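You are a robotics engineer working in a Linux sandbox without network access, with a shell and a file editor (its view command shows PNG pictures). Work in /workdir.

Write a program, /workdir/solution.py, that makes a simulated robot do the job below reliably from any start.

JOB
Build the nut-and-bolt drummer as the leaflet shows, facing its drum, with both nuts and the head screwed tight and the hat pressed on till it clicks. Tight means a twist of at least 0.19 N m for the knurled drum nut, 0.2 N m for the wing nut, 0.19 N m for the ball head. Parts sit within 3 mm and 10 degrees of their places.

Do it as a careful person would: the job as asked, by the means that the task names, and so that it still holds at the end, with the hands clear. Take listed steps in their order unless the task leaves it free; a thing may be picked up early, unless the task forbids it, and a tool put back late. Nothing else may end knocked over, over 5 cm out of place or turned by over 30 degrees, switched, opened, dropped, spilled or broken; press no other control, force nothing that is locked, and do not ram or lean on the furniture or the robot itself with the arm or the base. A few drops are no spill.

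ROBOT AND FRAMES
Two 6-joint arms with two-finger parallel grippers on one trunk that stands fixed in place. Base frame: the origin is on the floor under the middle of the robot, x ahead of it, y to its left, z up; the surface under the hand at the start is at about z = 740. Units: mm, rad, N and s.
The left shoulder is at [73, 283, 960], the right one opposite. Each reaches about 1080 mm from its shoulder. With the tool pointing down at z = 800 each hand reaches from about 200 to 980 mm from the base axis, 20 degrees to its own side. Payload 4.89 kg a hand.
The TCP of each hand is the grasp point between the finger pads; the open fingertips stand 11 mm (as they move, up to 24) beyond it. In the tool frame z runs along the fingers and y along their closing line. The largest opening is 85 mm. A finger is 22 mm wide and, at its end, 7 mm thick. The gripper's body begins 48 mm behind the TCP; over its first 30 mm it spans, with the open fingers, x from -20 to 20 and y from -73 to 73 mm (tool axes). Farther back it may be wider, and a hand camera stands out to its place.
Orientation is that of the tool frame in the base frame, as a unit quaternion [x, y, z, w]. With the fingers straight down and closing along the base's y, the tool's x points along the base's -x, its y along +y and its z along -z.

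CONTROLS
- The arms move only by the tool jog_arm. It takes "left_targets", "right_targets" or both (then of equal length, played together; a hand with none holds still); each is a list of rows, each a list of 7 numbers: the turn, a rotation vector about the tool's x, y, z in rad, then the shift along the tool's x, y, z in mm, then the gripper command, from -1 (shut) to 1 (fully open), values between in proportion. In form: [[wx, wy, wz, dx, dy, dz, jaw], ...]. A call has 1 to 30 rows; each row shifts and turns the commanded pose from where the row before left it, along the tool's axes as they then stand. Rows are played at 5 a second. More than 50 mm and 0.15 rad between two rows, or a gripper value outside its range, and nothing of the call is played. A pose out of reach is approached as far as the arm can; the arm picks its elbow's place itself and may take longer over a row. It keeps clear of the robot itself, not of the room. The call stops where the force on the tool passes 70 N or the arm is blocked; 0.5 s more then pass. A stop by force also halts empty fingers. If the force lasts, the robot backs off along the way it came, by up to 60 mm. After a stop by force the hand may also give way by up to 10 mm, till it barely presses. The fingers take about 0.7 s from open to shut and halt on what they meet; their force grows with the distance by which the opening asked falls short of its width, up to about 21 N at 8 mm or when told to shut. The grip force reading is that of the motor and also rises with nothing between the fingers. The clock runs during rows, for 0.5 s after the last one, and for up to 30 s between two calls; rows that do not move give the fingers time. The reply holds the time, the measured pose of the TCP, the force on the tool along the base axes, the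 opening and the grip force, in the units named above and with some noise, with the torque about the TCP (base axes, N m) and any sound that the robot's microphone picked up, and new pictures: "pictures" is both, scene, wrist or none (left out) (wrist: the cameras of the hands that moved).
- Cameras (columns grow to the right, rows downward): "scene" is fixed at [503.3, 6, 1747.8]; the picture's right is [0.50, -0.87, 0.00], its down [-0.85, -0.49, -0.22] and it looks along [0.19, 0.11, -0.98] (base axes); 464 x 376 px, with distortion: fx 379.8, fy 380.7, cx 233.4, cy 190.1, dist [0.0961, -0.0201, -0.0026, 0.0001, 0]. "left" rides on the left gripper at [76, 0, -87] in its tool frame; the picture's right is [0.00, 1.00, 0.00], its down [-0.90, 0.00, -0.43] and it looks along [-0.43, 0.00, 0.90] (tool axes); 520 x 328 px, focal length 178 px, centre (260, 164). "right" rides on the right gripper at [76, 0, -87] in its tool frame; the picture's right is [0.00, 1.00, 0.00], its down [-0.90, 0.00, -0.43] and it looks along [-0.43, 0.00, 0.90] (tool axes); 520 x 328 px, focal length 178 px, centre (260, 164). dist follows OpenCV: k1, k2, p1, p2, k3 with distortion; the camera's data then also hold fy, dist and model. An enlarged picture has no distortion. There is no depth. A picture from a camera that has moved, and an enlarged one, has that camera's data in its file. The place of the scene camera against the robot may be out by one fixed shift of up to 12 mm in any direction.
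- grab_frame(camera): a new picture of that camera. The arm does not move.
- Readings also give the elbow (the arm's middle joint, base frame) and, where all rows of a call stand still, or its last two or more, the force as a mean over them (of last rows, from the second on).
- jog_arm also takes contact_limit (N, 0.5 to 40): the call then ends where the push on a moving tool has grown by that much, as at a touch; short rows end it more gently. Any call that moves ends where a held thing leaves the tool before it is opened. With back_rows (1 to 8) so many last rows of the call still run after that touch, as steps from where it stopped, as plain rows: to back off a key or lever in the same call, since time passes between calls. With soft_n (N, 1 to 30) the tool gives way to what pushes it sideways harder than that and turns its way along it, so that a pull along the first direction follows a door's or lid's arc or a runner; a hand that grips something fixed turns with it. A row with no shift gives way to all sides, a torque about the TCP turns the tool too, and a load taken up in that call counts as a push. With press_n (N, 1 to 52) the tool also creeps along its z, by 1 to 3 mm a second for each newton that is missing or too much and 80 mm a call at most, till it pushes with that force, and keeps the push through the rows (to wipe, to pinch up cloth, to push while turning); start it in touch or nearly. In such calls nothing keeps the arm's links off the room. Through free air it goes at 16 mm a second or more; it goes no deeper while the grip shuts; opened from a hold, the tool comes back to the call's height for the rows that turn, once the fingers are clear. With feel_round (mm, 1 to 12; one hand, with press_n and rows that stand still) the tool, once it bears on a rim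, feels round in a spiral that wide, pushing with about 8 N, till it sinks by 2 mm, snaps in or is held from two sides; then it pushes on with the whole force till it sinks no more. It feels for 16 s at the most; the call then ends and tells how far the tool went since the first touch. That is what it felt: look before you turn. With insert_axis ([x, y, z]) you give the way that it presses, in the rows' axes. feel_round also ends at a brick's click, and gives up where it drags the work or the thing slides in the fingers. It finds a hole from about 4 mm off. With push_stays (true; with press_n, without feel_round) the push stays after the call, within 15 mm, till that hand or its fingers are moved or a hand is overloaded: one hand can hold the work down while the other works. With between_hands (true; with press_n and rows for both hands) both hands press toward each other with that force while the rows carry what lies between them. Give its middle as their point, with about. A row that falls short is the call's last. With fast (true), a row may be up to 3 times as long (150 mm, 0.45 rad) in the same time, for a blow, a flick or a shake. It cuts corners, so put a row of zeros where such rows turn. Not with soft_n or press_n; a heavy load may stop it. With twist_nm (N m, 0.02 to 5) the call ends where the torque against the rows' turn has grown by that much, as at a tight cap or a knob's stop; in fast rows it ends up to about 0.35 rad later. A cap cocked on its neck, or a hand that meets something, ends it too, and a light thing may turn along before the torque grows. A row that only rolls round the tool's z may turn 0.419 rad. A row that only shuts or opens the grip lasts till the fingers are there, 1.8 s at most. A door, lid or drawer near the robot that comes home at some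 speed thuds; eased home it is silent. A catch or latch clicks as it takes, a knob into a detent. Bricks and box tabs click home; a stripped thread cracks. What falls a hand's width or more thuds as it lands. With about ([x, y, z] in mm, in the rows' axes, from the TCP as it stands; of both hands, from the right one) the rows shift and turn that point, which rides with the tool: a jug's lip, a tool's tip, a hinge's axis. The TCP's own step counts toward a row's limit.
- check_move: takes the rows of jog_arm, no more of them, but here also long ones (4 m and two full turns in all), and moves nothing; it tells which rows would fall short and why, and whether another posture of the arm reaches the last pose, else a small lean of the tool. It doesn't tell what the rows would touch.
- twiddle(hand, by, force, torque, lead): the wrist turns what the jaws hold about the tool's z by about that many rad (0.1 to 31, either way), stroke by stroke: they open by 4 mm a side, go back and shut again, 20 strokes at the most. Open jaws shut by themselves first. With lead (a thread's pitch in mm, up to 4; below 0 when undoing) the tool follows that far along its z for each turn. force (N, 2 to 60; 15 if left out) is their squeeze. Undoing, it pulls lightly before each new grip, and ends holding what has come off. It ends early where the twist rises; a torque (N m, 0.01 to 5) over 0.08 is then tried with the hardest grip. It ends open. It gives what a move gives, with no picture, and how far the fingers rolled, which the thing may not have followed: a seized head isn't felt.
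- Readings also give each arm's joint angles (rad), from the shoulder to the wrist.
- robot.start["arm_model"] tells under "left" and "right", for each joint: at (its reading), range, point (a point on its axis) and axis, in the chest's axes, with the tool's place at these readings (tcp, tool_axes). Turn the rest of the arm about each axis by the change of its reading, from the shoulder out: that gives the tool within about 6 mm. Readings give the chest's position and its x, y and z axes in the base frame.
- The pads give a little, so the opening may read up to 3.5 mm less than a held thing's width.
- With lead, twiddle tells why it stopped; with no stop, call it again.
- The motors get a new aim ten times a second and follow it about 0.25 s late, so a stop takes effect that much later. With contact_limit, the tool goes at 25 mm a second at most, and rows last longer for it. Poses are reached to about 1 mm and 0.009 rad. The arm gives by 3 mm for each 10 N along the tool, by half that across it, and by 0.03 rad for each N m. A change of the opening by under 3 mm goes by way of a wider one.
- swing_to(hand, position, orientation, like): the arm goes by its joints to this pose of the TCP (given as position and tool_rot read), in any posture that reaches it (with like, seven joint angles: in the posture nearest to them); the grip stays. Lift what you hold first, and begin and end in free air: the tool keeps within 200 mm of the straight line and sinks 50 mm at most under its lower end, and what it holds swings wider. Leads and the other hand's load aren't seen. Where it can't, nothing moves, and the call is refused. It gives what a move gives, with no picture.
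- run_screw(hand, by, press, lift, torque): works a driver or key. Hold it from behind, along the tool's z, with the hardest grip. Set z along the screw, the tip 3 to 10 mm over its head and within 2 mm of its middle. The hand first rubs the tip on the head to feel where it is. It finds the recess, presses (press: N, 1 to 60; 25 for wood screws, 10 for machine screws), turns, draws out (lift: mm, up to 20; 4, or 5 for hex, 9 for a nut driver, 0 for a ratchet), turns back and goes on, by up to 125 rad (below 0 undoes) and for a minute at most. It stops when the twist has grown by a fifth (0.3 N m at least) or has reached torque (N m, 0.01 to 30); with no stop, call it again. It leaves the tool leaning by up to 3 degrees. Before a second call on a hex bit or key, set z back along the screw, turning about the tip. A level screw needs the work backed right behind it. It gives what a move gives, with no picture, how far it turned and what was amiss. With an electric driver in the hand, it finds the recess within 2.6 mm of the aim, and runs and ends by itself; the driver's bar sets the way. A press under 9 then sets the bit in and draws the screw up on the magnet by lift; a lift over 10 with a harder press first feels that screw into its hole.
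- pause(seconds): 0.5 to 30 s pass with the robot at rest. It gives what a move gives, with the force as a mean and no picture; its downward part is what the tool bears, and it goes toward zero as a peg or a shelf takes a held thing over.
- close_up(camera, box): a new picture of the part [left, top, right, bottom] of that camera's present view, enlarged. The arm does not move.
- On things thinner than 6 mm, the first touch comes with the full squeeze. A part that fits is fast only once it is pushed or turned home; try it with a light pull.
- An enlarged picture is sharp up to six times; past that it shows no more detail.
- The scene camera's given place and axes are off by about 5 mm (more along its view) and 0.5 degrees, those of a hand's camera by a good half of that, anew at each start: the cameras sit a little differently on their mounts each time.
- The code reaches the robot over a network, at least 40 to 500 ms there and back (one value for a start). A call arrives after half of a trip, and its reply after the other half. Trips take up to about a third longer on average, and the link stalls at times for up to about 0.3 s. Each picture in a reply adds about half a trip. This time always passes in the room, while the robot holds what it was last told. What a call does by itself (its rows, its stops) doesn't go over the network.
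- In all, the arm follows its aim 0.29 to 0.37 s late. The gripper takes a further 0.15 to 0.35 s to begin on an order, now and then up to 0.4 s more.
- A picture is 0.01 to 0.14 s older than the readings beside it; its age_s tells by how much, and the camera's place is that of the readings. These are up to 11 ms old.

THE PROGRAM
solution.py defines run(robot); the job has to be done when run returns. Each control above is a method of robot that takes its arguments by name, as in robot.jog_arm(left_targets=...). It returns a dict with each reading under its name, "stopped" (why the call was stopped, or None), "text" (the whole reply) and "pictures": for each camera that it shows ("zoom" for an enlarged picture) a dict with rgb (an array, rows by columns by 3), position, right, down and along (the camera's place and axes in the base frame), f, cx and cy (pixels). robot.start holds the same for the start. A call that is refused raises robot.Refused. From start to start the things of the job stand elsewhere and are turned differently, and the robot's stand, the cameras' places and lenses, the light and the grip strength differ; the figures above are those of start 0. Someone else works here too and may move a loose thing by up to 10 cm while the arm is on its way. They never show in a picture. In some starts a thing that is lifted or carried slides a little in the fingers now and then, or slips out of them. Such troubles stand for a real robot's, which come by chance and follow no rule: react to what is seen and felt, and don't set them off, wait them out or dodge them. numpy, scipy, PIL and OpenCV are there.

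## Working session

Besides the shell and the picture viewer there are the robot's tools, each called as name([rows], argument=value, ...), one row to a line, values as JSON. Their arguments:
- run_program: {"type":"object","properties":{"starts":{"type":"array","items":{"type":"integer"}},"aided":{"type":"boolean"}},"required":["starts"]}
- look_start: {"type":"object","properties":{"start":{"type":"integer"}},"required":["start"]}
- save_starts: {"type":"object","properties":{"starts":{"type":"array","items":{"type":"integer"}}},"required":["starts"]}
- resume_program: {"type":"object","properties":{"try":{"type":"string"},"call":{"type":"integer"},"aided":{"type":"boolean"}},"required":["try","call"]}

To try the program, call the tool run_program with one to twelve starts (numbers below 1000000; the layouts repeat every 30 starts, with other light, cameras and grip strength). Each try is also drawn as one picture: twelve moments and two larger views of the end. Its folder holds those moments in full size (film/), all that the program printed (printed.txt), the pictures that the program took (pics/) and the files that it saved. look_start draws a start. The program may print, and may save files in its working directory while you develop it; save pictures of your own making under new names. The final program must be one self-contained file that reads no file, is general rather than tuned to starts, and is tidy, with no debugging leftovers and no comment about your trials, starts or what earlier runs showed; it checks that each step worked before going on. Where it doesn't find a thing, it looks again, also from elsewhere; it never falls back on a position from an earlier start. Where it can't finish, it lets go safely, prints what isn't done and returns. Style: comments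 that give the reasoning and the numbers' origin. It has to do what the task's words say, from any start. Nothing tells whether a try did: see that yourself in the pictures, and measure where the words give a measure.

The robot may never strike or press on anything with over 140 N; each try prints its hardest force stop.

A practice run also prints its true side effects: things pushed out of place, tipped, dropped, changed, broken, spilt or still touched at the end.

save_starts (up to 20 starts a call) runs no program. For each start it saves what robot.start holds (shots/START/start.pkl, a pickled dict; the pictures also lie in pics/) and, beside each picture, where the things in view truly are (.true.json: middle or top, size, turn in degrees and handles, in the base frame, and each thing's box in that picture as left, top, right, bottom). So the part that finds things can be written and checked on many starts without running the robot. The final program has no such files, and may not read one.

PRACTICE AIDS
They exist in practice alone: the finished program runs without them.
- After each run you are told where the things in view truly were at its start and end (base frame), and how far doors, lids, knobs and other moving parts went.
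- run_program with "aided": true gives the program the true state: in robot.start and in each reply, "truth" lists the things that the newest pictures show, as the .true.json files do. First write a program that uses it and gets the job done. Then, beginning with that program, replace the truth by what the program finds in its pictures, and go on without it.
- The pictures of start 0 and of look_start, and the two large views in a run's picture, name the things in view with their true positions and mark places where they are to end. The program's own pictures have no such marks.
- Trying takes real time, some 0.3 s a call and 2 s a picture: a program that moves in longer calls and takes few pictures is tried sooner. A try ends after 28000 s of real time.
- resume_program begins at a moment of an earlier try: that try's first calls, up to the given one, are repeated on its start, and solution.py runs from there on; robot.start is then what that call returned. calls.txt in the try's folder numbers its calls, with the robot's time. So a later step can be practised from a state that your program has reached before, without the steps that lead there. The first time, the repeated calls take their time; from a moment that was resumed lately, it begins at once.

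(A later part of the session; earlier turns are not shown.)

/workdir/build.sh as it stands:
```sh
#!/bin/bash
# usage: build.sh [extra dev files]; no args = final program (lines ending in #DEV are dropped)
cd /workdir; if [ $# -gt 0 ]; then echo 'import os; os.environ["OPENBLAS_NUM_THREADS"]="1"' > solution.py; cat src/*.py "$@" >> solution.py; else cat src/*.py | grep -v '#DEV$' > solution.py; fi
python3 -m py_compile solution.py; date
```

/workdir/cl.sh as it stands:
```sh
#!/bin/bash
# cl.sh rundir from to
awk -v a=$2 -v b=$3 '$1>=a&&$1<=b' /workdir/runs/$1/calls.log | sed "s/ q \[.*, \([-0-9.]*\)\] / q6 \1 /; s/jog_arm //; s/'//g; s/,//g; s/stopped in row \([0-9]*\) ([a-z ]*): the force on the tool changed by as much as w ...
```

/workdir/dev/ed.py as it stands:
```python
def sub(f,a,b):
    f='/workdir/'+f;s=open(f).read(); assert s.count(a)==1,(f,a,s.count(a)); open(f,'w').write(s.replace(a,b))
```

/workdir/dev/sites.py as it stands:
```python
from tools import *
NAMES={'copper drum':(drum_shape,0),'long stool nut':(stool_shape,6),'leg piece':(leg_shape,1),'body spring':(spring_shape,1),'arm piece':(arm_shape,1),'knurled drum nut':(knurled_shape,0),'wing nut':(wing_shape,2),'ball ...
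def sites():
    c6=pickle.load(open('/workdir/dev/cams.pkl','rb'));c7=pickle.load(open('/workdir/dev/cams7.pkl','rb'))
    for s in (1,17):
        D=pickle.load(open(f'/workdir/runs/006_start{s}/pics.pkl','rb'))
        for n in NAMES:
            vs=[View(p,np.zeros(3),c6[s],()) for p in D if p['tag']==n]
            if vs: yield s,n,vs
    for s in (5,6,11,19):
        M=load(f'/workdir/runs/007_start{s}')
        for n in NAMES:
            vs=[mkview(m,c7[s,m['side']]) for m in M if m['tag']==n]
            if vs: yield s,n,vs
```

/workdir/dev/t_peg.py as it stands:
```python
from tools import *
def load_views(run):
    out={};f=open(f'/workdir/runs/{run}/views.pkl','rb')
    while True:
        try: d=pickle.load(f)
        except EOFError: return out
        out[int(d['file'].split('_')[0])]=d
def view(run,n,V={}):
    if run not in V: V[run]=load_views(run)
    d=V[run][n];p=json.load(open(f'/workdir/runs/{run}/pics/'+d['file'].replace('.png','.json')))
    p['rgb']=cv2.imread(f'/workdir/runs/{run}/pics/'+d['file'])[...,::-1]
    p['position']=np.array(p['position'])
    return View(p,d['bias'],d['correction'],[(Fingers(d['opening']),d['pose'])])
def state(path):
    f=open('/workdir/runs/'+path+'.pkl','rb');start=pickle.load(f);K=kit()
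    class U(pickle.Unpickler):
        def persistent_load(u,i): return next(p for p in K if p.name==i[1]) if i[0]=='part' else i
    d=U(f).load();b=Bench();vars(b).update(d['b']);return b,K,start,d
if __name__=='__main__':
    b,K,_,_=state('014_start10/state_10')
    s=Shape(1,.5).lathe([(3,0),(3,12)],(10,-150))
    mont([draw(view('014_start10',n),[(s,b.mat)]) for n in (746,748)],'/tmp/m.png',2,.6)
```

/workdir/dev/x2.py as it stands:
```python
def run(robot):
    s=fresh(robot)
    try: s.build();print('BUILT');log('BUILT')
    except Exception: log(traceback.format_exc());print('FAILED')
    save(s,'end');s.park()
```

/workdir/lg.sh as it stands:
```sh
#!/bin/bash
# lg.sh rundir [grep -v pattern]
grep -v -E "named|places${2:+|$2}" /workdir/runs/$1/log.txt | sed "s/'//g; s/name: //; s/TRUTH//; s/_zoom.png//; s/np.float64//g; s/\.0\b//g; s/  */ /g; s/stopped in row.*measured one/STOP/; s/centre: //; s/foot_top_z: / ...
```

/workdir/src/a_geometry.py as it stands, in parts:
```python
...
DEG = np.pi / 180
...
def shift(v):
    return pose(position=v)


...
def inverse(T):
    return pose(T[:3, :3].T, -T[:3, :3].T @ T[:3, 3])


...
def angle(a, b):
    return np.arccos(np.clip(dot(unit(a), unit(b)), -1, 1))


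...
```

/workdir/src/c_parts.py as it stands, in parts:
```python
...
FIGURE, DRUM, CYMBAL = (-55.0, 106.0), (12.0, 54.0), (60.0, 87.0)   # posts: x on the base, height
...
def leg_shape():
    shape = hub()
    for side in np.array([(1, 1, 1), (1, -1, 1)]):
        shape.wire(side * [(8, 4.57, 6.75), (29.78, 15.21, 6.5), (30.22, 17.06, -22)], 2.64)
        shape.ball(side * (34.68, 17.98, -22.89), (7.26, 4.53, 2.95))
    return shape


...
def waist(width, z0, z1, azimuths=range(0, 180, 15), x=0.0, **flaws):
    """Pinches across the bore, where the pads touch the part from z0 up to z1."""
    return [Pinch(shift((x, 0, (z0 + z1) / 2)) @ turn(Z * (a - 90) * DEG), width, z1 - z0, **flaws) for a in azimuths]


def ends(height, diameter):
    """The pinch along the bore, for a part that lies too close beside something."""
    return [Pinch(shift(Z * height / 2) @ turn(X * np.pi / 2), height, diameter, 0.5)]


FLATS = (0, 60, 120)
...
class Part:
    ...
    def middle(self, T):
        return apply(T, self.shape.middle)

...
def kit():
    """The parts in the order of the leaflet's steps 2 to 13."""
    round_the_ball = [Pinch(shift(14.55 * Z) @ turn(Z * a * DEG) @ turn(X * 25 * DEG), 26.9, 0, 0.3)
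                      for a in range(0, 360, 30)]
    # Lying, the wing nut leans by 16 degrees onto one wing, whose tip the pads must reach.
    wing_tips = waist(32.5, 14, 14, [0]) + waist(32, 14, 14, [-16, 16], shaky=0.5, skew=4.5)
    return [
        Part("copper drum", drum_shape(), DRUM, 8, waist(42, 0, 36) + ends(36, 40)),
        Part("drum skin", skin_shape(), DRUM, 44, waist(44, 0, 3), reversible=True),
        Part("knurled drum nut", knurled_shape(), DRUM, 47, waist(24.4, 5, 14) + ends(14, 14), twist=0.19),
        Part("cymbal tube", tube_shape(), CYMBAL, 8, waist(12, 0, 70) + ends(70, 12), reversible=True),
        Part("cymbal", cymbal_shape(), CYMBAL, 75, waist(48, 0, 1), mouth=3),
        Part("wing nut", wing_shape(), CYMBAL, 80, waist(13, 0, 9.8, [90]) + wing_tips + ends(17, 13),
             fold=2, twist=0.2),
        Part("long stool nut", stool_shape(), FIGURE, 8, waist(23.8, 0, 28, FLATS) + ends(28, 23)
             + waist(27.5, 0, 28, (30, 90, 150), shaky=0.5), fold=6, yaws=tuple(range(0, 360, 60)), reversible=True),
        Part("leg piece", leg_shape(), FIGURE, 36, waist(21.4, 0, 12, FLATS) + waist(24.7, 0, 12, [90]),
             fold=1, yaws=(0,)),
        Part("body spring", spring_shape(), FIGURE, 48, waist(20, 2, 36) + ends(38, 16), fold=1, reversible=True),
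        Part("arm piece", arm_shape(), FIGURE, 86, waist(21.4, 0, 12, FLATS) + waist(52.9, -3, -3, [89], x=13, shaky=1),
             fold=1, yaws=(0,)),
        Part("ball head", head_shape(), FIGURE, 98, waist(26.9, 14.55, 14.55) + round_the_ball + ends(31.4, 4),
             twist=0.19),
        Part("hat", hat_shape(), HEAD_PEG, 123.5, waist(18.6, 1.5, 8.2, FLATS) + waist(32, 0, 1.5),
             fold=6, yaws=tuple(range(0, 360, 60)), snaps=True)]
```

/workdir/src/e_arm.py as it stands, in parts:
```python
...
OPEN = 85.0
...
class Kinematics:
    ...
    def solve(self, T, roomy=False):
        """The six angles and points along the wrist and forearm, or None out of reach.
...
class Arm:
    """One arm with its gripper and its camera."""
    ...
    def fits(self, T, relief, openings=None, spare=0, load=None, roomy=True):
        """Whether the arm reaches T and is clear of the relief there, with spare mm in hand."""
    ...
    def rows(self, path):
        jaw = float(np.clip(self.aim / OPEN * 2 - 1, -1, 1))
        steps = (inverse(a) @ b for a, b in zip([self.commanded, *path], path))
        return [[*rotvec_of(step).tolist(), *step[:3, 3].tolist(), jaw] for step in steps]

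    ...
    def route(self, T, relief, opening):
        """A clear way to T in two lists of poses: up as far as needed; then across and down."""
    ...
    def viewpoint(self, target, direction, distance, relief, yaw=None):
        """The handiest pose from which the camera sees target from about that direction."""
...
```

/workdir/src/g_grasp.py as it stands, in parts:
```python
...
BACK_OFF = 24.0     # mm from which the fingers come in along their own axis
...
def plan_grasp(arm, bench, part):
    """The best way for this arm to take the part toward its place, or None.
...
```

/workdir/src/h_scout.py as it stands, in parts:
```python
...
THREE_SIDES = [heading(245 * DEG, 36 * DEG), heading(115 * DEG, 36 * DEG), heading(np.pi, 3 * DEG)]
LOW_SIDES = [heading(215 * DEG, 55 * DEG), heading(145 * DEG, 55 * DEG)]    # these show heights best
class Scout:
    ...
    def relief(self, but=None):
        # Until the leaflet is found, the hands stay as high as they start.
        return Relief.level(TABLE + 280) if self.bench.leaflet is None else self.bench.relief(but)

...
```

```bash
cd /workdir && python3 - <<'E'
import sys; sys.path.insert(0,'dev')
from ed import sub
sub('src/c_parts.py','''        Part("leg piece", leg_shape(), FIGURE, 36, waist(21.4, 0, 12, FLATS) + waist(24.7, 0, 12, [90]),
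             fold=1, yaws=(0,)),''','''        Part("leg piece", leg_shape(), FIGURE, 36, by_the_hub + waist(24.7, 0, 12, [90]), fold=1, yaws=(0,)),''')
sub('src/c_parts.py','''waist(21.4, 0, 12, FLATS) + waist(52.9''','''by_the_hub + waist(52.9''')
sub('src/c_parts.py','''    return [
        Part("copper''','''    by_the_hub = waist(21.4, 0, 12, FLATS) + ends(12, 21)
    return [
        Part("copper''')
E
cd dev; python3 t_rest.py 0 leg arm;python3 t_rest.py 1 leg arm wing hat; cat > t_l0.py <<'E'
from t_peg import *
b,K,start,d=state('015_start0/state_end')
class R: pass
R.start=start
p=K[5];T=b.loose[p];print(T.round(2),(inverse(b.mat)@T)[:3,3],b.leaflet[:3,3])
for s in('left','right'):
    t=time.time();pl=plan_grasp(Arm(R,s),b,p);print(time.time()-t)
    if pl: print(pl.cost,pl.width,pl.opening,pl.scrapes,(T@pl.hold).round(2),angle(pl.goal[:3,2],Z)/DEG,angle((pl.goal@pl.hold)[:3,2],-Z)/DEG)
E
python3 t_l0.py
```

```text
leg piece  26% |  32: c0.8 w25 l17/15
leg piece  35% |  93: c5.3 w12 l3/50 >44 |  32: c0.7 w25 l17/15
leg piece  38% | 174: c6.5 w25 l21/55 >110 |  32: c0.7 w25 l17/15
arm piece  35% |  24: c1.3 w21 l11/15
arm piece   7% |  89: c4.8 w53 l29/60
arm piece   5% |  90: c6.6 w12 l43/41 >55 |  24: c1.3 w21 l24/0
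arm piece   4% | 110: c6.4 w12 l36/40 >55 |  24: c1.2 w21 l24/0
arm piece  36% | 147: c8.7 w53 l42/54 >51 |  24: c1.3 w21 l11/15
arm piece  13% | 180: c8.1 w53 l45/61 >75 |  24: c1.1 w21 l24/0
wing nut   12% |  90: c6.7 w17 l26/44 >88 |   0: c1.6 w32 l0/0
wing nut   47% |  90: c6.6 w32 l1/56 >34 |   0: c0.8 w13 l0/0
wing nut   18% | 120: c9.5 w32S l45/44 >31 |   0: c0.8 w13 l0/0
wing nut    2% | 180: c6.5 w13 l45/47 >88 |   0: c0.6 w13 l0/0
leg piece  26% |  32: c0.7 w25 l17/15
leg piece  35% |  93: c5.4 w12 l3/50 >44 |  32: c0.8 w25 l17/15
leg piece  38% | 174: c6.7 w25 l21/55 >110 |  32: c0.7 w25 l17/15
arm piece  35% |  24: c1.3 w21 l24/0
arm piece   7% |  90: c6.5 w12 l41/40 >55 |  24: c1.2 w21 l24/0
arm piece   5% |  90: c6.5 w12 l43/41 >55 |  24: c1.3 w21 l24/0
arm piece   4% | 111: c6.4 w12 l37/41 >55 |  24: c1.3 w21 l24/0
arm piece  36% | 147: c10.6 w53 l42/54 >51 |  24: c1.3 w21 l11/15
arm piece  13% | 180: c9.5 w53 l30/40 >110 |  89: c3.5 w53 l44/45
hat        10% | 128: c6.1 w32 l23/44 >61 |   0: c0.9 w19 l0/0
hat        27% | 170: c8.1 w32 l51/54 >66 |   0: c1.0 w19 l0/0
hat        27% | 180: c7.6 w32 l60/54 >66 |   0: c0.9 w19 l0/0
[[  0.01   0.     1.   864.09]
 [  0.96  -0.28  -0.     4.18]
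 [  0.28   0.96  -0.01 745.75]
 [  0.     0.     0.     1.  ]] [124.08 -74.99  -4.89] [915.36  88.24 739.62]
2.136967420578003
10.85729467467665 32.0 37.0 True [[  0.97  -0.     0.25 879.45]
 [ -0.01  -1.     0.01   3.96]
 [  0.25  -0.01  -0.97 764.19]
 [  0.     0.     0.     1.  ]] 39.35336015799742 65.84172436126093
0.14490509033203125
10.85729467467665 32.0 37.0 True [[  0.97  -0.     0.25 879.45]
 [ -0.01  -1.     0.01   3.96]
 [  0.25  -0.01  -0.97 764.19]
 [  0.     0.     0.     1.  ]] 39.35336015799742 65.84172436126093
```

```bash
cd /workdir/dev && cat t_plan.py truth.py; ls ../runs | head -40 | tr '\n' ' '; ls ../runs/*/state_0.pkl
```

```text
from sites import *
P=pickle.load(open('poses.pkl','rb'));K=kit()
for s in (5,6,11,17,19):
    class R: start=pickle.load(open(f'/workdir/shots/{s}/start.pkl','rb'))
    arms=[Arm(R,x) for x in('left','right')];m=matc(truth(s));b=Bench();b.mat=shift([*m,752]);b.base=b.mat@shift(-45*X)@turn(-Z*np.pi/2)
    b.leaflet=shift([*(m+{5:(168,-68),6:(164,4),11:(179,20),17:(165,0),19:(158,0)}[s]),741])
    b.loose={p:p.righted(P[s,p.name]) for p in K if (s,p.name) in P}
    for p in K:
        if p in b.loose:
            o='%d %-10s tilt %3.0f'%(s,p.name[:10],angle(b.loose[p][:3,2],Z)/DEG)
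            for a in arms:
                t=time.time();pl=plan_grasp(a,b,p)
                o+=' | %.1fs '%(time.time()-t)+('none' if pl is None else 'c %.1f w %.0f/%.0f lean %2.0f %2.0f tip %s'%(pl.cost,pl.width,pl.opening,angle((b.loose[p]@pl.hold)[:3,2],-Z)/DEG,angle((pl.goal@pl.hold)[:3,2],-Z)/DEG,apply(pl.hold,Z*fingertip(pl.width)).round(0)))
            if s==5 or angle(b.loose[p][:3,2],Z)>.2: print(o)
            del b.loose[p]
        b.built[p]=seat_pose(p)
import json,numpy as np
def truth(i):
    d={}
    for c in ('scene','left','right'):
        for t in json.load(open(f'/workdir/shots/{i%30}/pics/000_{c}.true.json'))['things']:
            d[t['name']]=t
    return d
def matc(d): return np.array(d['cymbal tube']['centre'][:2])+[-10,150]
002_start0 003_start0 005_start1 005_start17 006_start1 006_start17 007_start11 007_start19 007_start5 007_start6 008_start0 008_start1 009_start1 009_start7 010_start1 011_start1 012_start7 013_start7 014_start1 014_start10 014_start12 014_start7 015_start0 015_start12 015_start5 015_start6 016_start6 ../runs/009_start1/state_0.pkl
../runs/009_start7/state_0.pkl
../runs/014_start1/state_0.pkl
../runs/014_start10/state_0.pkl
../runs/014_start12/state_0.pkl
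../runs/014_start7/state_0.pkl
../runs/015_start0/state_0.pkl
../runs/015_start12/state_0.pkl
../runs/015_start5/state_0.pkl
../runs/015_start6/state_0.pkl
```

```bash
cd /workdir && ./build.sh dev/rec.py dev/x2.py && free -m
```

```text
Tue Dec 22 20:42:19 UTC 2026
               total        used        free      shared  buff/cache   available
Mem:            3984         372        3530          13         308        3612
Swap:              0           0           0
```

run_program(starts=[0,6,9,17,2,11], aided=true)

```text
start 0: the program ran to its end; ended at 971 s after 623 calls; force stops 0; side effects: none; picture: runs/017_start0/film.png
truly, at the start (base frame, mm): copper drum middle [843.0, -194.0, 769.0], turned -140.0 degrees; drum skin middle [670.0, -155.0, 764.0], turned -90.0 degrees; cymbal tube middle [750.0, -70.0, 786.0], turned -90.0 degrees; cymbal middle [755.0, -155.0, 765.0], turned -90.0 degrees; long stool nut middle [842.0, 74.0, 765.0], turned 140.0 degrees; leg piece middle [759.0, 214.0, 759.0], turned -176.0 degrees; body spring middle [586.0, 304.0, 759.0], turned -59.0 degrees; arm piece middle [823.0, 338.0, 757.0], turned 45.0 degrees; knurled drum nut middle [605.0, 255.0, 749.0], turned -126.0 degrees; wing nut middle [873.0, 5.0, 746.0], turned -90.0 degrees; ball head middle [728.0, 308.0, 767.0], turned 51.0 degrees; hat middle [797.0, 139.0, 758.0], turned -144.0 degrees; folded blue t-shirt middle [720.0, -378.0, 771.0], turned -89.0 degrees; folded blue t-shirt middle [728.0, -373.0, 750.0], turned -91.0 degrees; red t-shirt middle [737.0, 547.0, 779.0], its own corners (two of the hem, then the upper outer ends) [[763.0, 487.0, 745.0], [716.0, 537.0, 745.0], [749.0, 654.0, 745.0], [777.0, 571.0,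 745.0]], the middle of its top edge [756.0, 563.0, 823.0], 17% lying open; white basket middle [725.0, 565.0, 770.0], turned -90.0 degrees
truly, at the end (base frame, mm): copper drum middle [693.0, 67.0, 777.0], turned -98.0 degrees; drum skin middle [693.0, 68.0, 796.0], turned -44.0 degrees; cymbal tube middle [689.0, 20.0, 794.0], turned -48.0 degrees; cymbal middle [688.0, 19.0, 828.0], turned -97.0 degrees; long stool nut middle [842.0, 74.0, 765.0], turned 140.0 degrees; leg piece middle [759.0, 214.0, 759.0], turned -176.0 degrees; body spring middle [586.0, 304.0, 759.0], turned -59.0 degrees; arm piece middle [823.0, 338.0, 757.0], turned 45.0 degrees; knurled drum nut middle [693.0, 68.0, 805.0], turned -71.0 degrees; wing nut middle [879.0, 50.0, 746.0], turned -21.0 degrees; ball head middle [728.0, 308.0, 767.0], turned 51.0 degrees; hat middle [797.0, 139.0, 758.0], turned -144.0 degrees; red t-shirt middle [737.0, 547.0, 779.0], its own corners (two of the hem, then the upper outer ends) [[763.0, 487.0, 745.0], [716.0, 537.0, 745.0], [749.0, 654.0, 745.0], [777.0, 571.0, 745.0]], the middle of its top edge [756.0, 563.0, 823.0], 17% lying open; folded blue t-shirt middle [720.0, -378.0, 771.0], turned -89.0 degrees; white basket middle [725.0, 565.0, 770.0], turned -90.0 degrees; folded blue t-shirt middle [728.0, -373.0, 750.0], turned -91.0 degrees
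copper drum: in place
drum skin: in place
knurled drum nut: in place
cymbal tube: in place
cymbal: in place
wing nut: the fingers are 24 mm apart, not 32; looking again
wing nut: the fingers are 24 mm apart, not 32; looking again
wing nut: the fingers are 23 mm apart, not 32; looking again
wing nut: the fingers are 23 mm apart, not 32; looking again
wing nut: the right hand was stopped in row 6 (right hand): the held thing left the tool; the commanded pose is now the measured one; looking again
wing nut: the fingers are 10 mm apart, not 17; looking again
wing nut: the fingers are 10 mm apart, not 17; looking again
wing nut: the fingers are 10 mm apart, not 17; looking again
wing nut: the fingers are 10 mm apart, not 17; looking again
wing nut: the fingers are 10 mm apart, not 17; looking again
wing nut: the fingers are 10 mm apart, not 17; looking again
wing nut: the fingers are 10 mm apart, not 17; looking again
FAILED

start 6: the program ran to its end; ended at 1483 s after 1019 calls; force stops 0; side effects: none; picture: runs/017_start6/film.png
truly, at the start (base frame, mm): copper drum middle [807.0, 4.0, 769.0], turned 136.0 degrees; drum skin middle [670.0, -205.0, 764.0], turned -90.0 degrees; cymbal tube middle [750.0, -120.0, 786.0], turned -90.0 degrees; cymbal middle [755.0, -205.0, 765.0], turned -90.0 degrees; long stool nut middle [841.0, 292.0, 765.0], turned 19.0 degrees; leg piece middle [595.0, 10.0, 753.0], turned 162.0 degrees; body spring middle [739.0, 268.0, 770.0], turned 124.0 degrees; arm piece middle [571.0, 171.0, 746.0], turned 176.0 degrees; knurled drum nut middle [659.0, 172.0, 758.0], turned 169.0 degrees; wing nut middle [831.0, 182.0, 760.0], turned -20.0 degrees; ball head middle [889.0, -60.0, 752.0], turned 111.0 degrees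; hat middle [860.0, -147.0, 758.0], turned 70.0 degrees; folded blue t-shirt middle [720.0, -428.0, 771.0], turned -89.0 degrees; folded blue t-shirt middle [728.0, -423.0, 750.0], turned -91.0 degrees; drummer base middle [695.0, 30.0, 804.0], turned -90.0 degrees; green work mat middle [740.0, 30.0, 767.0], turned -90.0 degrees
truly, at the end (base frame, mm): copper drum middle [695.0, 19.0, 777.0], turned 88.0 degrees; drum skin middle [696.0, 19.0, 796.0], turned -52.0 degrees; cymbal tube middle [694.0, -29.0, 794.0], turned -16.0 degrees; cymbal middle [694.0, -29.0, 828.0], turned -88.0 degrees; long stool nut middle [698.0, 87.0, 773.0], turned 26.0 degrees; leg piece middle [697.0, 71.0, 780.0], turned -92.0 degrees; body spring middle [698.0, 86.0, 818.0], turned 110.0 degrees; arm piece middle [697.0, 64.0, 827.0], turned -93.0 degrees; knurled drum nut middle [696.0, 19.0, 805.0], turned -155.0 degrees; wing nut middle [694.0, -29.0, 840.0], turned 9.0 degrees; ball head middle [698.0, 86.0, 865.0], turned -71.0 degrees; hat middle [698.0, 86.0, 882.0], turned 88.0 degrees; red t-shirt middle [737.0, 497.0, 779.0], its own corners (two of the hem, then the upper outer ends) [[763.0, 436.0, 745.0], [716.0, 487.0, 745.0], [749.0, 604.0, 745.0], [778.0, 521.0, 745.0]], the middle of its top edge [756.0, 512.0, 823.0], 17% lying open; folded blue t-shirt middle [720.0, -428.0, 771.0], turned -89.0 degrees; white basket middle [725.0, 515.0, 770.0], turned -90.0 degrees; folded blue t-shirt middle [728.0, -423.0, 750.0], turned -91.0 degrees
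copper drum: in place
drum skin: in place
knurled drum nut: in place
cymbal tube: in place
cymbal: in place
wing nut: in place
long stool nut: in place
leg piece: in place
body spring: in place
arm piece: in place
ball head: in place
hat: in place
BUILT

start 9: the program ran to its end; ended at 1498 s after 960 calls; force stops 0; side effects: none; picture: runs/017_start9/film.png
truly, at the start (base frame, mm): copper drum middle [550.0, -25.0, 764.0], turned 5.0 degrees; drum skin middle [620.0, -255.0, 764.0], turned -90.0 degrees; cymbal tube middle [700.0, -170.0, 786.0], turned -90.0 degrees; cymbal middle [705.0, -255.0, 765.0], turned -90.0 degrees; long stool nut middle [761.0, -35.0, 765.0], turned -66.0 degrees; leg piece middle [752.0, -93.0, 759.0], turned -98.0 degrees; body spring middle [533.0, 233.0, 759.0], turned -5.0 degrees; arm piece middle [796.0, 224.0, 754.0], turned -13.0 degrees; knurled drum nut middle [682.0, -313.0, 758.0], turned 174.0 degrees; wing nut middle [760.0, -274.0, 760.0], turned -38.0 degrees; ball head middle [538.0, 62.0, 756.0], turned -64.0 degrees; hat middle [583.0, -178.0, 758.0], turned -155.0 degrees; folded blue t-shirt middle [670.0, -478.0, 771.0], turned -89.0 degrees; folded blue t-shirt middle [678.0, -473.0, 750.0], turned -91.0 degrees; drummer base middle [645.0, -20.0, 804.0], turned -90.0 degrees; green work mat middle [690.0, -20.0, 767.0], turned -90.0 degrees
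truly, at the end (base frame, mm): copper drum middle [645.0, -33.0, 777.0], turned -73.0 degrees; drum skin middle [645.0, -33.0, 796.0], turned -43.0 degrees; cymbal tube middle [641.0, -81.0, 794.0], turned -27.0 degrees; cymbal middle [641.0, -81.0, 828.0], turned -98.0 degrees; long stool nut middle [652.0, 33.0, 773.0], turned -94.0 degrees; leg piece middle [650.0, 18.0, 780.0], turned -96.0 degrees; body spring middle [652.0, 33.0, 818.0], turned -30.0 degrees; arm piece middle [649.0, 11.0, 827.0], turned -96.0 degrees; knurled drum nut middle [645.0, -34.0, 805.0], turned -114.0 degrees; wing nut middle [641.0, -82.0, 840.0], turned 53.0 degrees; ball head middle [652.0, 33.0, 865.0], turned -40.0 degrees; hat middle [652.0, 33.0, 882.0], turned -156.0 degrees; red t-shirt middle [687.0, 447.0, 779.0], its own corners (two of the hem, then the upper outer ends) [[713.0, 386.0, 745.0], [666.0, 437.0, 745.0], [699.0, 554.0, 745.0], [728.0, 471.0, 745.0]], the middle of its top edge [706.0, 462.0, 823.0], 17% lying open; folded blue t-shirt middle [670.0, -478.0, 771.0], turned -89.0 degrees; white basket middle [675.0, 465.0, 770.0], turned -90.0 degrees; folded blue t-shirt middle [678.0, -473.0, 750.0], turned -91.0 degrees
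copper drum: in place
drum skin: in place
knurled drum nut: in place
cymbal tube: in place
cymbal: in place
wing nut: in place
long stool nut: in place
leg piece: in place
body spring: in place
arm piece: in place
ball head: in place
hat: in place
BUILT

start 17: the program ran to its end; ended at 1573 s after 1016 calls; force stops 0; side effects: none; picture: runs/017_start17/film.png
truly, at the start (base frame, mm): copper drum middle [720.0, 68.0, 769.0], turned -87.0 degrees; drum skin middle [570.0, -105.0, 764.0], turned -90.0 degrees; cymbal tube middle [650.0, -20.0, 786.0], turned -90.0 degrees; cymbal middle [655.0, -105.0, 765.0], turned -90.0 degrees; long stool nut middle [486.0, 101.0, 752.0], turned 100.0 degrees; leg piece middle [540.0, 327.0, 759.0], turned 57.0 degrees; body spring middle [482.0, 261.0, 749.0], turned 95.0 degrees; arm piece middle [736.0, 320.0, 756.0], turned 36.0 degrees; knurled drum nut middle [486.0, 2.0, 747.0], turned 88.0 degrees; wing nut middle [751.0, -53.0, 760.0], turned 76.0 degrees; ball head middle [755.0, -107.0, 767.0], turned 102.0 degrees; hat middle [735.0, 213.0, 758.0], turned -143.0 degrees; folded blue t-shirt middle [620.0, -328.0, 771.0], turned -89.0 degrees; folded blue t-shirt middle [628.0, -323.0, 750.0], turned -91.0 degrees; red t-shirt middle [637.0, 597.0, 779.0], its own corners (two of the hem, then the upper outer ends) [[663.0, 536.0, 745.0], [616.0, 587.0, 745.0], [649.0, 704.0, 745.0], [678.0, 621.0, 745.0]], the middle of its top edge [656.0, 612.0, 823.0], 17% lying open; white basket middle [625.0, 615.0, 770.0], turned -90.0 degrees
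truly, at the end (base frame, mm): copper drum middle [596.0, 124.0, 777.0], turned -130.0 degrees; drum skin middle [596.0, 124.0, 796.0], turned -151.0 degrees; cymbal tube middle [595.0, 76.0, 794.0], turned -146.0 degrees; cymbal middle [596.0, 76.0, 828.0], turned -97.0 degrees; long stool nut middle [597.0, 191.0, 773.0], turned 31.0 degrees; leg piece middle [596.0, 176.0, 780.0], turned -91.0 degrees; body spring middle [597.0, 191.0, 818.0], turned 67.0 degrees; arm piece middle [596.0, 168.0, 827.0], turned -91.0 degrees; knurled drum nut middle [596.0, 124.0, 805.0], turned 123.0 degrees; wing nut middle [596.0, 76.0, 840.0], turned 16.0 degrees; ball head middle [597.0, 191.0, 865.0], turned -177.0 degrees; hat middle [597.0, 191.0, 882.0], turned -151.0 degrees; red t-shirt middle [637.0, 597.0, 779.0], its own corners (two of the hem, then the upper outer ends) [[663.0, 536.0, 745.0], [616.0, 587.0, 745.0], [649.0, 704.0, 745.0], [678.0, 621.0, 745.0]], the middle of its top edge [656.0, 612.0, 823.0], 17% lying open; folded blue t-shirt middle [620.0, -328.0, 771.0], turned -89.0 degrees; white basket middle [625.0, 615.0, 770.0], turned -90.0 degrees; folded blue t-shirt middle [628.0, -323.0, 750.0], turned -91.0 degrees
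copper drum: in place
drum skin: in place
knurled drum nut: in place
cymbal tube: in place
cymbal: in place
wing nut: in place
long stool nut: in place
leg piece: in place
body spring: in place
arm piece: in place
ball head: in place
hat: in place
BUILT

start 2: the program ran to its end; ended at 1442 s after 1044 calls; force stops 0; side effects: none; picture: runs/017_start2/film.png
truly, at the start (base frame, mm): copper drum middle [788.0, -205.0, 769.0], turned 98.0 degrees; drum skin middle [620.0, -305.0, 764.0], turned -90.0 degrees; cymbal tube middle [700.0, -220.0, 786.0], turned -90.0 degrees; cymbal middle [705.0, -305.0, 765.0], turned -90.0 degrees; long stool nut middle [526.0, -103.0, 754.0], turned 72.0 degrees; leg piece middle [535.0, -19.0, 750.0], turned -19.0 degrees; body spring middle [777.0, 93.0, 770.0], turned -12.0 degrees; arm piece middle [779.0, 196.0, 757.0], turned 160.0 degrees; knurled drum nut middle [530.0, -255.0, 747.0], turned -121.0 degrees; wing nut middle [719.0, -137.0, 760.0], turned -104.0 degrees; ball head middle [642.0, 115.0, 767.0], turned -132.0 degrees; hat middle [555.0, 74.0, 753.0], turned 52.0 degrees; drummer base middle [645.0, -70.0, 804.0], turned -90.0 degrees; red t-shirt middle [687.0, 397.0, 779.0], its own corners (two of the hem, then the upper outer ends) [[713.0, 336.0, 745.0], [666.0, 387.0, 745.0], [699.0, 504.0, 745.0], [728.0, 421.0, 745.0]], the middle of its top edge [706.0, 412.0, 823.0], 17% lying open; green work mat middle [690.0, -70.0, 767.0], turned -90.0 degrees; white basket middle [675.0, 415.0, 770.0], turned -90.0 degrees
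truly, at the end (base frame, mm): copper drum middle [643.0, -85.0, 777.0], turned 40.0 degrees; drum skin middle [643.0, -85.0, 796.0], turned -135.0 degrees; cymbal tube middle [634.0, -133.0, 794.0], turned -83.0 degrees; cymbal middle [634.0, -133.0, 828.0], turned -58.0 degrees; long stool nut middle [655.0, -19.0, 773.0], turned 80.0 degrees; leg piece middle [651.0, -34.0, 780.0], turned -100.0 degrees; body spring middle [655.0, -18.0, 818.0], turned -9.0 degrees; arm piece middle [650.0, -41.0, 827.0], turned -100.0 degrees; knurled drum nut middle [642.0, -85.0, 805.0], turned -118.0 degrees; wing nut middle [634.0, -132.0, 840.0], turned -81.0 degrees; ball head middle [654.0, -19.0, 865.0], turned -115.0 degrees; hat middle [654.0, -19.0, 882.0], turned 20.0 degrees; folded blue t-shirt middle [670.0, -528.0, 771.0], turned -89.0 degrees; red t-shirt middle [687.0, 397.0, 779.0], its own corners (two of the hem, then the upper outer ends) [[713.0, 336.0, 745.0], [666.0, 387.0, 745.0], [699.0, 504.0, 745.0], [728.0, 421.0, 745.0]], the middle of its top edge [706.0, 412.0, 823.0], 17% lying open; white basket middle [675.0, 415.0, 770.0], turned -90.0 degrees; folded blue t-shirt middle [678.0, -523.0, 750.0], turned -91.0 degrees
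copper drum: in place
drum skin: in place
knurled drum nut: in place
cymbal tube: the left hand has no clear way; looking again
cymbal tube: the left hand has no clear way; looking again
cymbal tube: the left hand has no clear way; looking again
cymbal tube: the left hand has no clear way; looking again
cymbal tube: the left hand has no clear way; looking again
cymbal tube: the left hand has no clear way; looking again
cymbal tube: the left hand has no clear way; looking again
cymbal tube: the left hand has no clear way; looking again
cymbal tube: the left hand has no clear way; looking again
cymbal tube: in place
cymbal: in place
wing nut: in place
long stool nut: in place
leg piece: in place
body spring: in place
arm piece: in place
ball head: in place
hat: in place
BUILT

start 11: the program ran to its end; ended at 1560 s after 1031 calls; force stops 0; side effects: none; picture: runs/017_start11/film.png
truly, at the start (base frame, mm): copper drum middle [589.0, -191.0, 758.0], turned -32.0 degrees; drum skin middle [670.0, -205.0, 764.0], turned -90.0 degrees; cymbal tube middle [750.0, -120.0, 786.0], turned -90.0 degrees; cymbal middle [755.0, -205.0, 765.0], turned -90.0 degrees; long stool nut middle [777.0, -79.0, 765.0], turned 69.0 degrees; leg piece middle [599.0, 281.0, 752.0], turned -56.0 degrees; body spring middle [825.0, 341.0, 759.0], turned -176.0 degrees; arm piece middle [586.0, 104.0, 746.0], turned -106.0 degrees; knurled drum nut middle [792.0, 156.0, 758.0], turned -18.0 degrees; wing nut middle [845.0, 2.0, 760.0], turned 168.0 degrees; ball head middle [893.0, 99.0, 753.0], turned -57.0 degrees; hat middle [766.0, 17.0, 758.0], turned -43.0 degrees; folded blue t-shirt middle [720.0, -428.0, 771.0], turned -89.0 degrees; drummer base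 middle [695.0, 30.0, 804.0], turned -90.0 degrees; folded blue t-shirt middle [728.0, -423.0, 750.0], turned -91.0 degrees; green work mat middle [740.0, 30.0, 767.0], turned -90.0 degrees
truly, at the end (base frame, mm): copper drum middle [695.0, 15.0, 777.0], turned -88.0 degrees; drum skin middle [695.0, 14.0, 796.0], turned -140.0 degrees; cymbal tube middle [688.0, -33.0, 794.0], turned -138.0 degrees; cymbal middle [688.0, -33.0, 828.0], turned -42.0 degrees; long stool nut middle [705.0, 80.0, 773.0], turned 82.0 degrees; leg piece middle [702.0, 66.0, 780.0], turned -99.0 degrees; body spring middle [705.0, 80.0, 818.0], turned -83.0 degrees; arm piece middle [702.0, 58.0, 827.0], turned -98.0 degrees; knurled drum nut middle [695.0, 14.0, 805.0], turned 1.0 degrees; wing nut middle [687.0, -33.0, 840.0], turned -173.0 degrees; ball head middle [705.0, 81.0, 865.0], turned -170.0 degrees; hat middle [766.0, 17.0, 758.0], turned -43.0 degrees; red t-shirt middle [737.0, 497.0, 779.0], its own corners (two of the hem, then the upper outer ends) [[763.0, 436.0, 745.0], [716.0, 487.0, 745.0], [749.0, 604.0, 745.0], [778.0, 521.0, 745.0]], the middle of its top edge [756.0, 512.0, 823.0], 17% lying open; folded blue t-shirt middle [720.0, -428.0, 771.0], turned -89.0 degrees; white basket middle [725.0, 515.0, 770.0], turned -90.0 degrees; folded blue t-shirt middle [728.0, -423.0, 750.0], turned -91.0 degrees
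copper drum: in place
drum skin: in place
knurled drum nut: it no longer lies where it was measured; looking again
knurled drum nut: in place
cymbal tube: in place
cymbal: in place
wing nut: in place
long stool nut: in place
leg piece: in place
body spring: in place
arm piece: in place
FAILED
```

```bash
cd /workdir; ./lg.sh 017_start11 "base [0-9]" | tail -60 | cut -c1-170; ./lg.sh 017_start2 "base [0-9]|stroke" | grep -B3 -A3 "MISHAP" | head -30
```

```text
 1841 inspect ball head 0.65 [644.89 204.83 762.5 ] [-14.83 5.98 -3.96] 130
 1842 plan right 7.41 26.9 36.9 final False lean 54 60 tip [-1.34 0. 7.98] goal [ 663.97 -113.08 752.99]
 1845 last look 992 0.69 [ 0.07 0.6 -0.17]
 1856 held 997 [0.57 0.57 0.54] tool shift [-0.57 -0.03 0. ] turn [-0.03 -0.38 -1.42]
 1860 set down [-0.53 0.34 -0.55] [0.1 0.5 0.8]
 1872 inspect ball head 0.48 [ 663.57 -112.31 766.54] [ 4.02 -1.1 -1.08] 1
 1872 plan right 1.34 26.9 36.9 final True lean 0 0 tip [0. 0. 5.55] goal [704.15 80.36 848.75]
 1876 last look 1013 0.75 [ 0. -0.03 -0.16]
 1885 held 1018 [0.65 0.62 0.59] tool shift [-0.07 0.22 -0.01] turn [-0.1 -0.01 0. ]
 1887 held 1020 [0.64 0.61 0.58] tool shift [-0.22 -0.19 0.11] turn [-0.12 -0.1 -0. ]
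 1890 hover 0 [-0.09 -0.16 10.59] [0.16 0.05 0.23]
 1907 first turn 4.4 None [0.27 0.31 3.29] [-1. 2.3 0.4]
 1908 {ball head, [705, 81, 868], yaw: -15, tilt: 0, [852, 884]}
 1912 pull 2.6 [0.45 0.31 3.29] [-0.4 3.7 -2.2]
 1912 {ball head, [705, 81, 868], yaw: -15, tilt: 0, [852, 884]}
 1913 {drummer base, [697, 26, 804], yaw: -98, tilt: 0, [751, 857]}
 1927 on post 1036 0.55 [-0.12 -0.31 3.22] [0.16 0.27 6.66]
 1928 {ball head, [705, 80, 868], yaw: -15, tilt: 0, [852, 884]}
 1945 stroke 5.61 2.32 False [ 0.05 -0.08 0.05] [0.12 0.27]
 1963 stroke 5.6 1.43 False [0.03 0.02 0.01] [-0.25 0.13]
 1986 stroke 5.61 0.54 False [ 0.02 -0.03 -0.02] [-0.57 0.13]
 2008 stroke 4.4 -0.16 True [ 0.05 -0.01 -0.13] [-0.8 0.1]
 2024 stroke 0.34 -0.21 True [ 0.03 0.03 -0.13] [-0.58 0.38]
 2037 stroke 0.27 -0.26 True [ 0. 0. -0.25] [-0.21 0.15]
 2045 Traceback (most recent call last):
 File "solution.py", line 2207, in run
 try: s.build();print(BUILT);log(BUILT)
 ~~~~~~~^^
 File "solution.py", line 2009, in build
 self.install(self.to_do[0])
 ~~~~~~~~~~~~^^^^^^^^^^^^^^^
 File "solution.py", line 2018, in install
 return self.finish(part)
 ~~~~~~~~~~~^^^^^^
 File "solution.py", line 2050, in finish
 if self.find_on_post(part) > 3:
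 ~~~~~~~~~~~~~~~~~^^^^^^
 File "solution.py", line 1745, in find_on_post
 if self.face(part.middle(bench.base @ guess), side, 200):
 ~~~~~~~~~^^^^^^^^^^^^^^^^^^^^^^^^^^^^^^^^^^^^^^^^^^^^
 File "solution.py", line 1587, in face
 self.arm.travel(T, relief, OPEN if self.arm.load is None else None)
 ~~~~~~~~~~~~~~~^^^^^^^^^^^^^^^^^^^^^^^^^^^^^^^^^^^^^^^^^^^^^^^^^^^^
 File "solution.py", line 1130, in travel
 stopped = (rise and self.play(rise, 0)) or self.grip(opening) or self.play(rest)
 ~~~~~~~~~^^^^^^
 File "solution.py", line 1060, in play
 reply = self.read(self.robot.jog_arm(**{f"{self.side}_targets": rows[first:first + 30]}, **options))
 ~~~~~~~~~~~~~~~~~~^^^^^^^^^^^^^^^^^^^^^^^^^^^^^^^^^^^^^^^^^^^^^^^^^^^^^^^^^^^^^^^
 File "solution.py", line 2161, in call
 s.n+=1;r=f(**k)
 ~^^^^^
 ~~~~~~~~~~~~^^
Refused: row 1 steps farther than a row can; nothing moved

 2045 SAVED end 1030
 754 SAVED 3 393
 764 inspect cymbal tube 0.57 [ 699.98 -219.99 785.33] [ 0.21 -0.21 -0.61] 0
 765 plan left 0.37 12 22 final True lean 0 0 tip [ 0. 0. 22.] goal [ 633.92 -130.53 759.1 ]
 765 MISHAP cymbal tube the left hand has no clear way
 775 inspect cymbal tube 0.58 [ 699.96 -219.96 785.65] [-0.02 0.03 0.32] 0
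 775 plan left 0.39 12 22 final True lean 0 0 tip [ 0. 0. 22.] goal [ 633.92 -130.53 759.1 ]
 776 MISHAP cymbal tube the left hand has no clear way
 788 inspect cymbal tube 0.58 [ 700.05 -220.04 785.58] [ 0.09 -0.07 -0.07] 0
 788 plan left 0.39 12 22 final True lean 0 0 tip [ 0. 0. 22.] goal [ 633.92 -130.53 759.1 ]
 788 MISHAP cymbal tube the left hand has no clear way
 802 inspect cymbal tube 0.6 [ 700.05 -220.17 785.6 ] [ 0. -0.13 0.02] 0
 803 plan left 0.4 12 22 final True lean 0 0 tip [0. 0. 4.] goal [ 633.92 -130.53 771.1 ]
 803 MISHAP cymbal tube the left hand has no clear way
 817 inspect cymbal tube 0.61 [ 700.1 -220.02 785.48] [ 0.06 0.15 -0.12] 0
 817 plan left 0.41 12 22 final True lean 0 0 tip [0. 0. 4.] goal [ 633.92 -130.53 771.1 ]
 817 MISHAP cymbal tube the left hand has no clear way
 830 inspect cymbal tube 0.61 [ 700.32 -220.12 785.33] [ 0.22 -0.1 -0.15] 0
 831 plan left 0.44 12 22 final True lean 0 0 tip [0. 0. 2.5] goal [ 633.92 -130.53 771.1 ]
 831 MISHAP cymbal tube the left hand has no clear way
 845 inspect cymbal tube 0.45 [ 700.06 -220.56 784.61] [-0.26 -0.44 -0.72] 0
 845 plan left 0.44 12 22 final True lean 0 0 tip [0. 0. 4.] goal [ 633.92 -130.53 771.1 ]
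 846 MISHAP cymbal tube the left hand has no clear way
 860 inspect cymbal tube 0.6 [ 700.1 -220.04 785.44] [0.04 0.52 0.82] 0
 861 plan left 0.45 12 22 final True lean 0 0 tip [ 0. 0. 22.] goal [ 633.92 -130.53 759.1 ]
 861 MISHAP cymbal tube the left hand has no clear way
 872 inspect cymbal tube 0.51 [ 699.99 -220.24 785.48] [-0.12 -0.2 0.05] 0
 872 plan left 0.44 12 22 final True lean 0 0 tip [ 0. 0. 22.] goal [ 633.92 -130.53 759.1 ]
 873 MISHAP cymbal tube the left hand has no clear way
 885 inspect cymbal tube 0.58 [ 700.06 -220. 785.51] [0.08 0.24 0.03] 0
 885 plan left 0.5 12 22 final True lean 14 14 tip [-0. 0.39 33.55] goal [ 633.92 -130.53 759.1 ]
```

View /workdir/runs/017_start6/film.png

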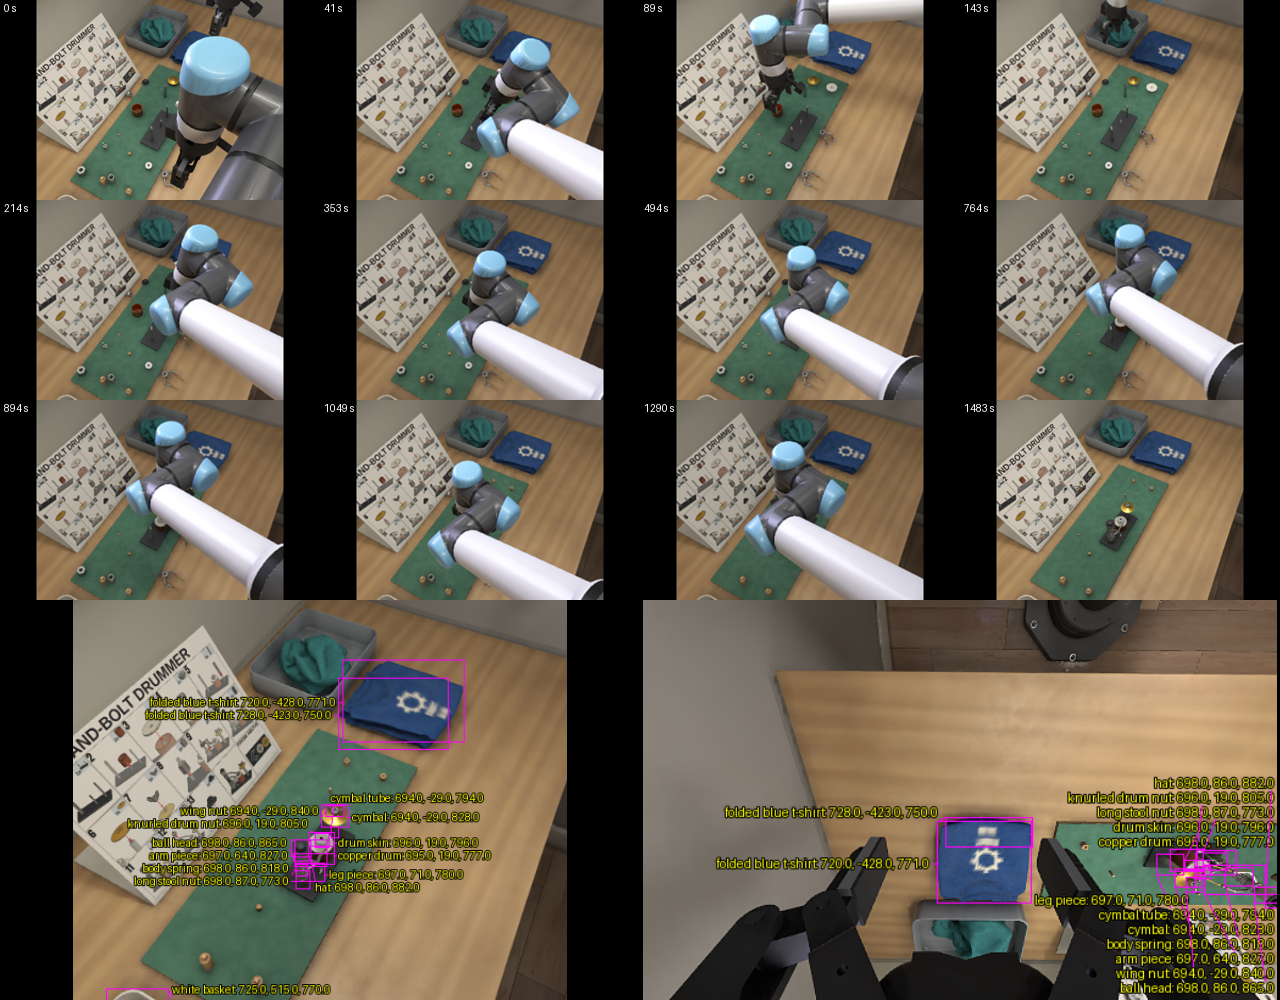

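```bash
cd /workdir && ./cl.sh 017_start11 1026 1031; cd dev; cat > t_ref.py <<'E'
from t_peg import *
np.set_printoptions(precision=3,suppress=True,linewidth=200)
def load(path,side=None):
    b,K,start,d=state(path)
    class R: pass
    R.start=start;side=side or d['s']['arm'][1];a=Arm(R,side);vars(a).update(d['arms'][side=='right']);return b,K,a
if __name__=='__main__':
    b,K,a=load('017_start11/state_end')
    p=K[10];rel=b.relief();T=a.viewpoint(p.middle(b.base@b.built[p]),LOW_SIDES[0],200,rel)
    rise,rest=a.route(T,rel,OPEN);print(np.array(a.rows(rise)));print(a.commanded,a.pose,np.linalg.det(a.commanded))
    b,K,a=load('017_start2/state_3')
    p=K[3];rel=b.relief();a.pose=a.commanded=a.viewpoint(p.middle(b.loose[p]),THREE_SIDES[2],210,rel);a.opening=85
    pl=plan_grasp(a,b,p);T=b.loose[p]@pl.hold@shift(-BACK_OFF*Z);print(a.pose,T)
    for z in range(0,100,10):
        s=a.kinematics.solve(shift(z*Z)@T);print(z,s and s[0],a.fits(shift(z*Z)@T,rel,(22,),8,None,False))
E
python3 t_ref.py
```

```text
1026 t 1548.7 r 30 {twist_nm: 0.29000000000000004} p [704.0 80.4 879.7] o 25.9 29.7 F [-0.6 1.0 1.2] M [0.0 0.0 -0.25] q6 -2.536 TWIST8
1027 t 1550.7 r 1  p [704.0 80.4 879.7] o 35.6 0.0 F [0.6 0.9 0.0] M [0.01 -0.01 -0.01] q6 -2.55 
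1028 t 1552.2 r 2  p [705.5 79.7 909.1] o 35.6 0.1 F [0.0 0.5 -0.5] M [0.01 0.0 0.02] q6 -2.55 
1029 t 1554.2 r 1  p [705.5 79.7 909.0] o 84.8 0.0 F [-0.8 -0.1 0.7] M [-0.01 -0.04 -0.01] q6 -2.55 
1031 t 1560.0 r 23  p [449.1 -477.4 1064.8] o 84.8 0.0 F [-0.5 -0.2 -0.1] M [-0.01 0.03 -0.01] q6 -0.497 
[]
[[  0.995  -0.102  -0.002 704.936]
 [ -0.102  -0.995   0.002  79.963]
 [ -0.002  -0.002  -1.    909.31 ]
 [  0.      0.      0.      1.   ]] [[  0.995  -0.098  -0.002 705.5  ]
 [ -0.098  -0.995   0.002  79.7  ]
 [ -0.002  -0.002  -1.    909.   ]
 [  0.      0.      0.      1.   ]] 1.0000000000000004
[[  -0.504   -0.864   -0.002  727.077]
 [  -0.86     0.502   -0.093 -162.21 ]
 [   0.081   -0.045   -0.996  903.43 ]
 [   0.       0.       0.       1.   ]] [[  -0.998    0.061   -0.001  699.769]
 [   0.061    0.998    0.    -219.85 ]
 [   0.001    0.      -1.     821.342]
 [   0.       0.       0.       1.   ]]
0 [0.637 1.255 0.389 1.643 1.57  0.576] False
10 [0.637 1.251 0.372 1.621 1.57  0.576] False
20 [0.637 1.248 0.351 1.599 1.57  0.576] False
30 [0.637 1.247 0.328 1.574 1.57  0.576] False
40 [0.637 1.247 0.301 1.548 1.57  0.576] True
50 [0.637 1.251 0.27  1.52  1.57  0.576] True
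60 [0.637 1.257 0.231 1.487 1.57  0.576] True
70 [0.637 1.268 0.182 1.45  1.57  0.576] True
80 [0.637 1.292 0.108 1.399 1.57  0.576] True
90 None False
```

```bash
cd /workdir && ./lg.sh 017_start0 "base [0-9]" | sed -n '/SAVED 5/,$p' | cut -c1-150 | head -42
```

```text
 861 SAVED 5 427
 871 inspect wing nut 0.3 [873.14 4.24 746.52] [-0.4 0.16 0.61] 86
 871 plan right 8.79 32 37 final False lean 4 50 tip [-1.65 -5.77 20. ] goal [666.13 -62.1 755.09]
 877 last look 480 0.42 [ 0.01 -0.06 0.01]
 885 MISHAP wing nut the fingers are 24 mm apart, not 32
 898 inspect wing nut 0.31 [873.34 1.53 746.39] [ 0.2 -2.7 -0.13] 87
 898 plan right 9.17 32 37 final False lean 3 50 tip [-1.65 -5.77 14. ] goal [656.42 -65.36 755.09]
 905 last look 495 0.43 [0.02 0.11 0. ]
 912 MISHAP wing nut the fingers are 24 mm apart, not 32
 925 inspect wing nut 0.38 [874.85 -0.42 746.11] [ 1.51 -1.95 -0.28] 89
 925 plan right 11.78 32 37 final False lean 15 65 tip [-1.13 -3.94 21.31] goal [664.77 -64.84 755.09]
 933 last look 510 0.49 [-0.01 0.11 0.05]
 941 MISHAP wing nut the fingers are 23 mm apart, not 32
 954 inspect wing nut 0.42 [877.45 0.98 746.21] [2.6 1.4 0.11] 90
 954 plan right 12.26 32 37 final False lean 15 65 tip [-1.13 -3.94 21.31] goal [664.77 -64.84 755.09]
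 964 last look 527 0.48 [-0.04 0.4 0.07]
 972 MISHAP wing nut the fingers are 23 mm apart, not 32
 985 inspect wing nut 0.41 [879.03 4.23 746.28] [1.58 3.25 0.06] 90
 985 plan right 12.77 32 37 final False lean 15 65 tip [-1.13 -3.94 21.31] goal [664.77 -64.84 755.09]
 993 last look 544 0.48 [0.09 0.26 0.03]
 1005 MISHAP wing nut the right hand was STOP
 1062 inspect wing nut 0.3 [872.96 27.95 748.21] [-0.4 0.06 0.49] 75
 1062 plan right 9.28 17 22 final False lean 15 13 tip [-8.45 2.57 8.5 ] goal [669.04 -63.56 757.52]
 1067 last look 580 0.44 [0.09 0.22 0.11]
 1074 MISHAP wing nut the fingers are 10 mm apart, not 17
 1086 inspect wing nut 0.31 [874.31 31.98 747.65] [ 1.35 4.03 -0.56] 80
 1086 plan right 9.01 17 22 final False lean 34 32 tip [-6.9 8.15 8.5 ] goal [660.33 -69.91 764.38]
 1092 last look 595 0.34 [0.04 0.01 0.08]
 1105 MISHAP wing nut the fingers are 10 mm apart, not 17
 1118 inspect wing nut 0.37 [875.66 35.79 746.24] [ 1.35 3.81 -1.41] 91
 1118 plan right 8.96 17 27 final False lean 13 13 tip [-8.45 2.57 8.5 ] goal [669.04 -63.56 757.52]
 1123 last look 611 0.42 [0.11 0.25 0.08]
 1130 MISHAP wing nut the fingers are 10 mm apart, not 17
 1141 inspect wing nut 0.43 [877.12 38.87 746.08] [ 1.46 3.08 -0.15] 90
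 1141 plan right 8.92 17 27 final False lean 13 13 tip [-9.7 0.41 8.5 ] goal [669.04 -63.56 757.52]
 1146 last look 626 0.43 [0.17 0.12 0.19]
 1153 MISHAP wing nut the fingers are 10 mm apart, not 17
 1164 inspect wing nut 0.44 [878.21 40.75 746.48] [1.1 1.89 0.4 ] 91
 1164 plan right 9.28 17 27 final False lean 13 13 tip [-6.7 0.4 8.5] goal [669.04 -63.56 757.52]
 1169 last look 640 0.45 [-0.05 0.25 -0.03]
 1176 MISHAP wing nut the fingers are 10 mm apart, not 17
 1187 inspect wing nut 0.43 [878.73 44.75 746.5 ] [0.51 4. 0.02] 91
```

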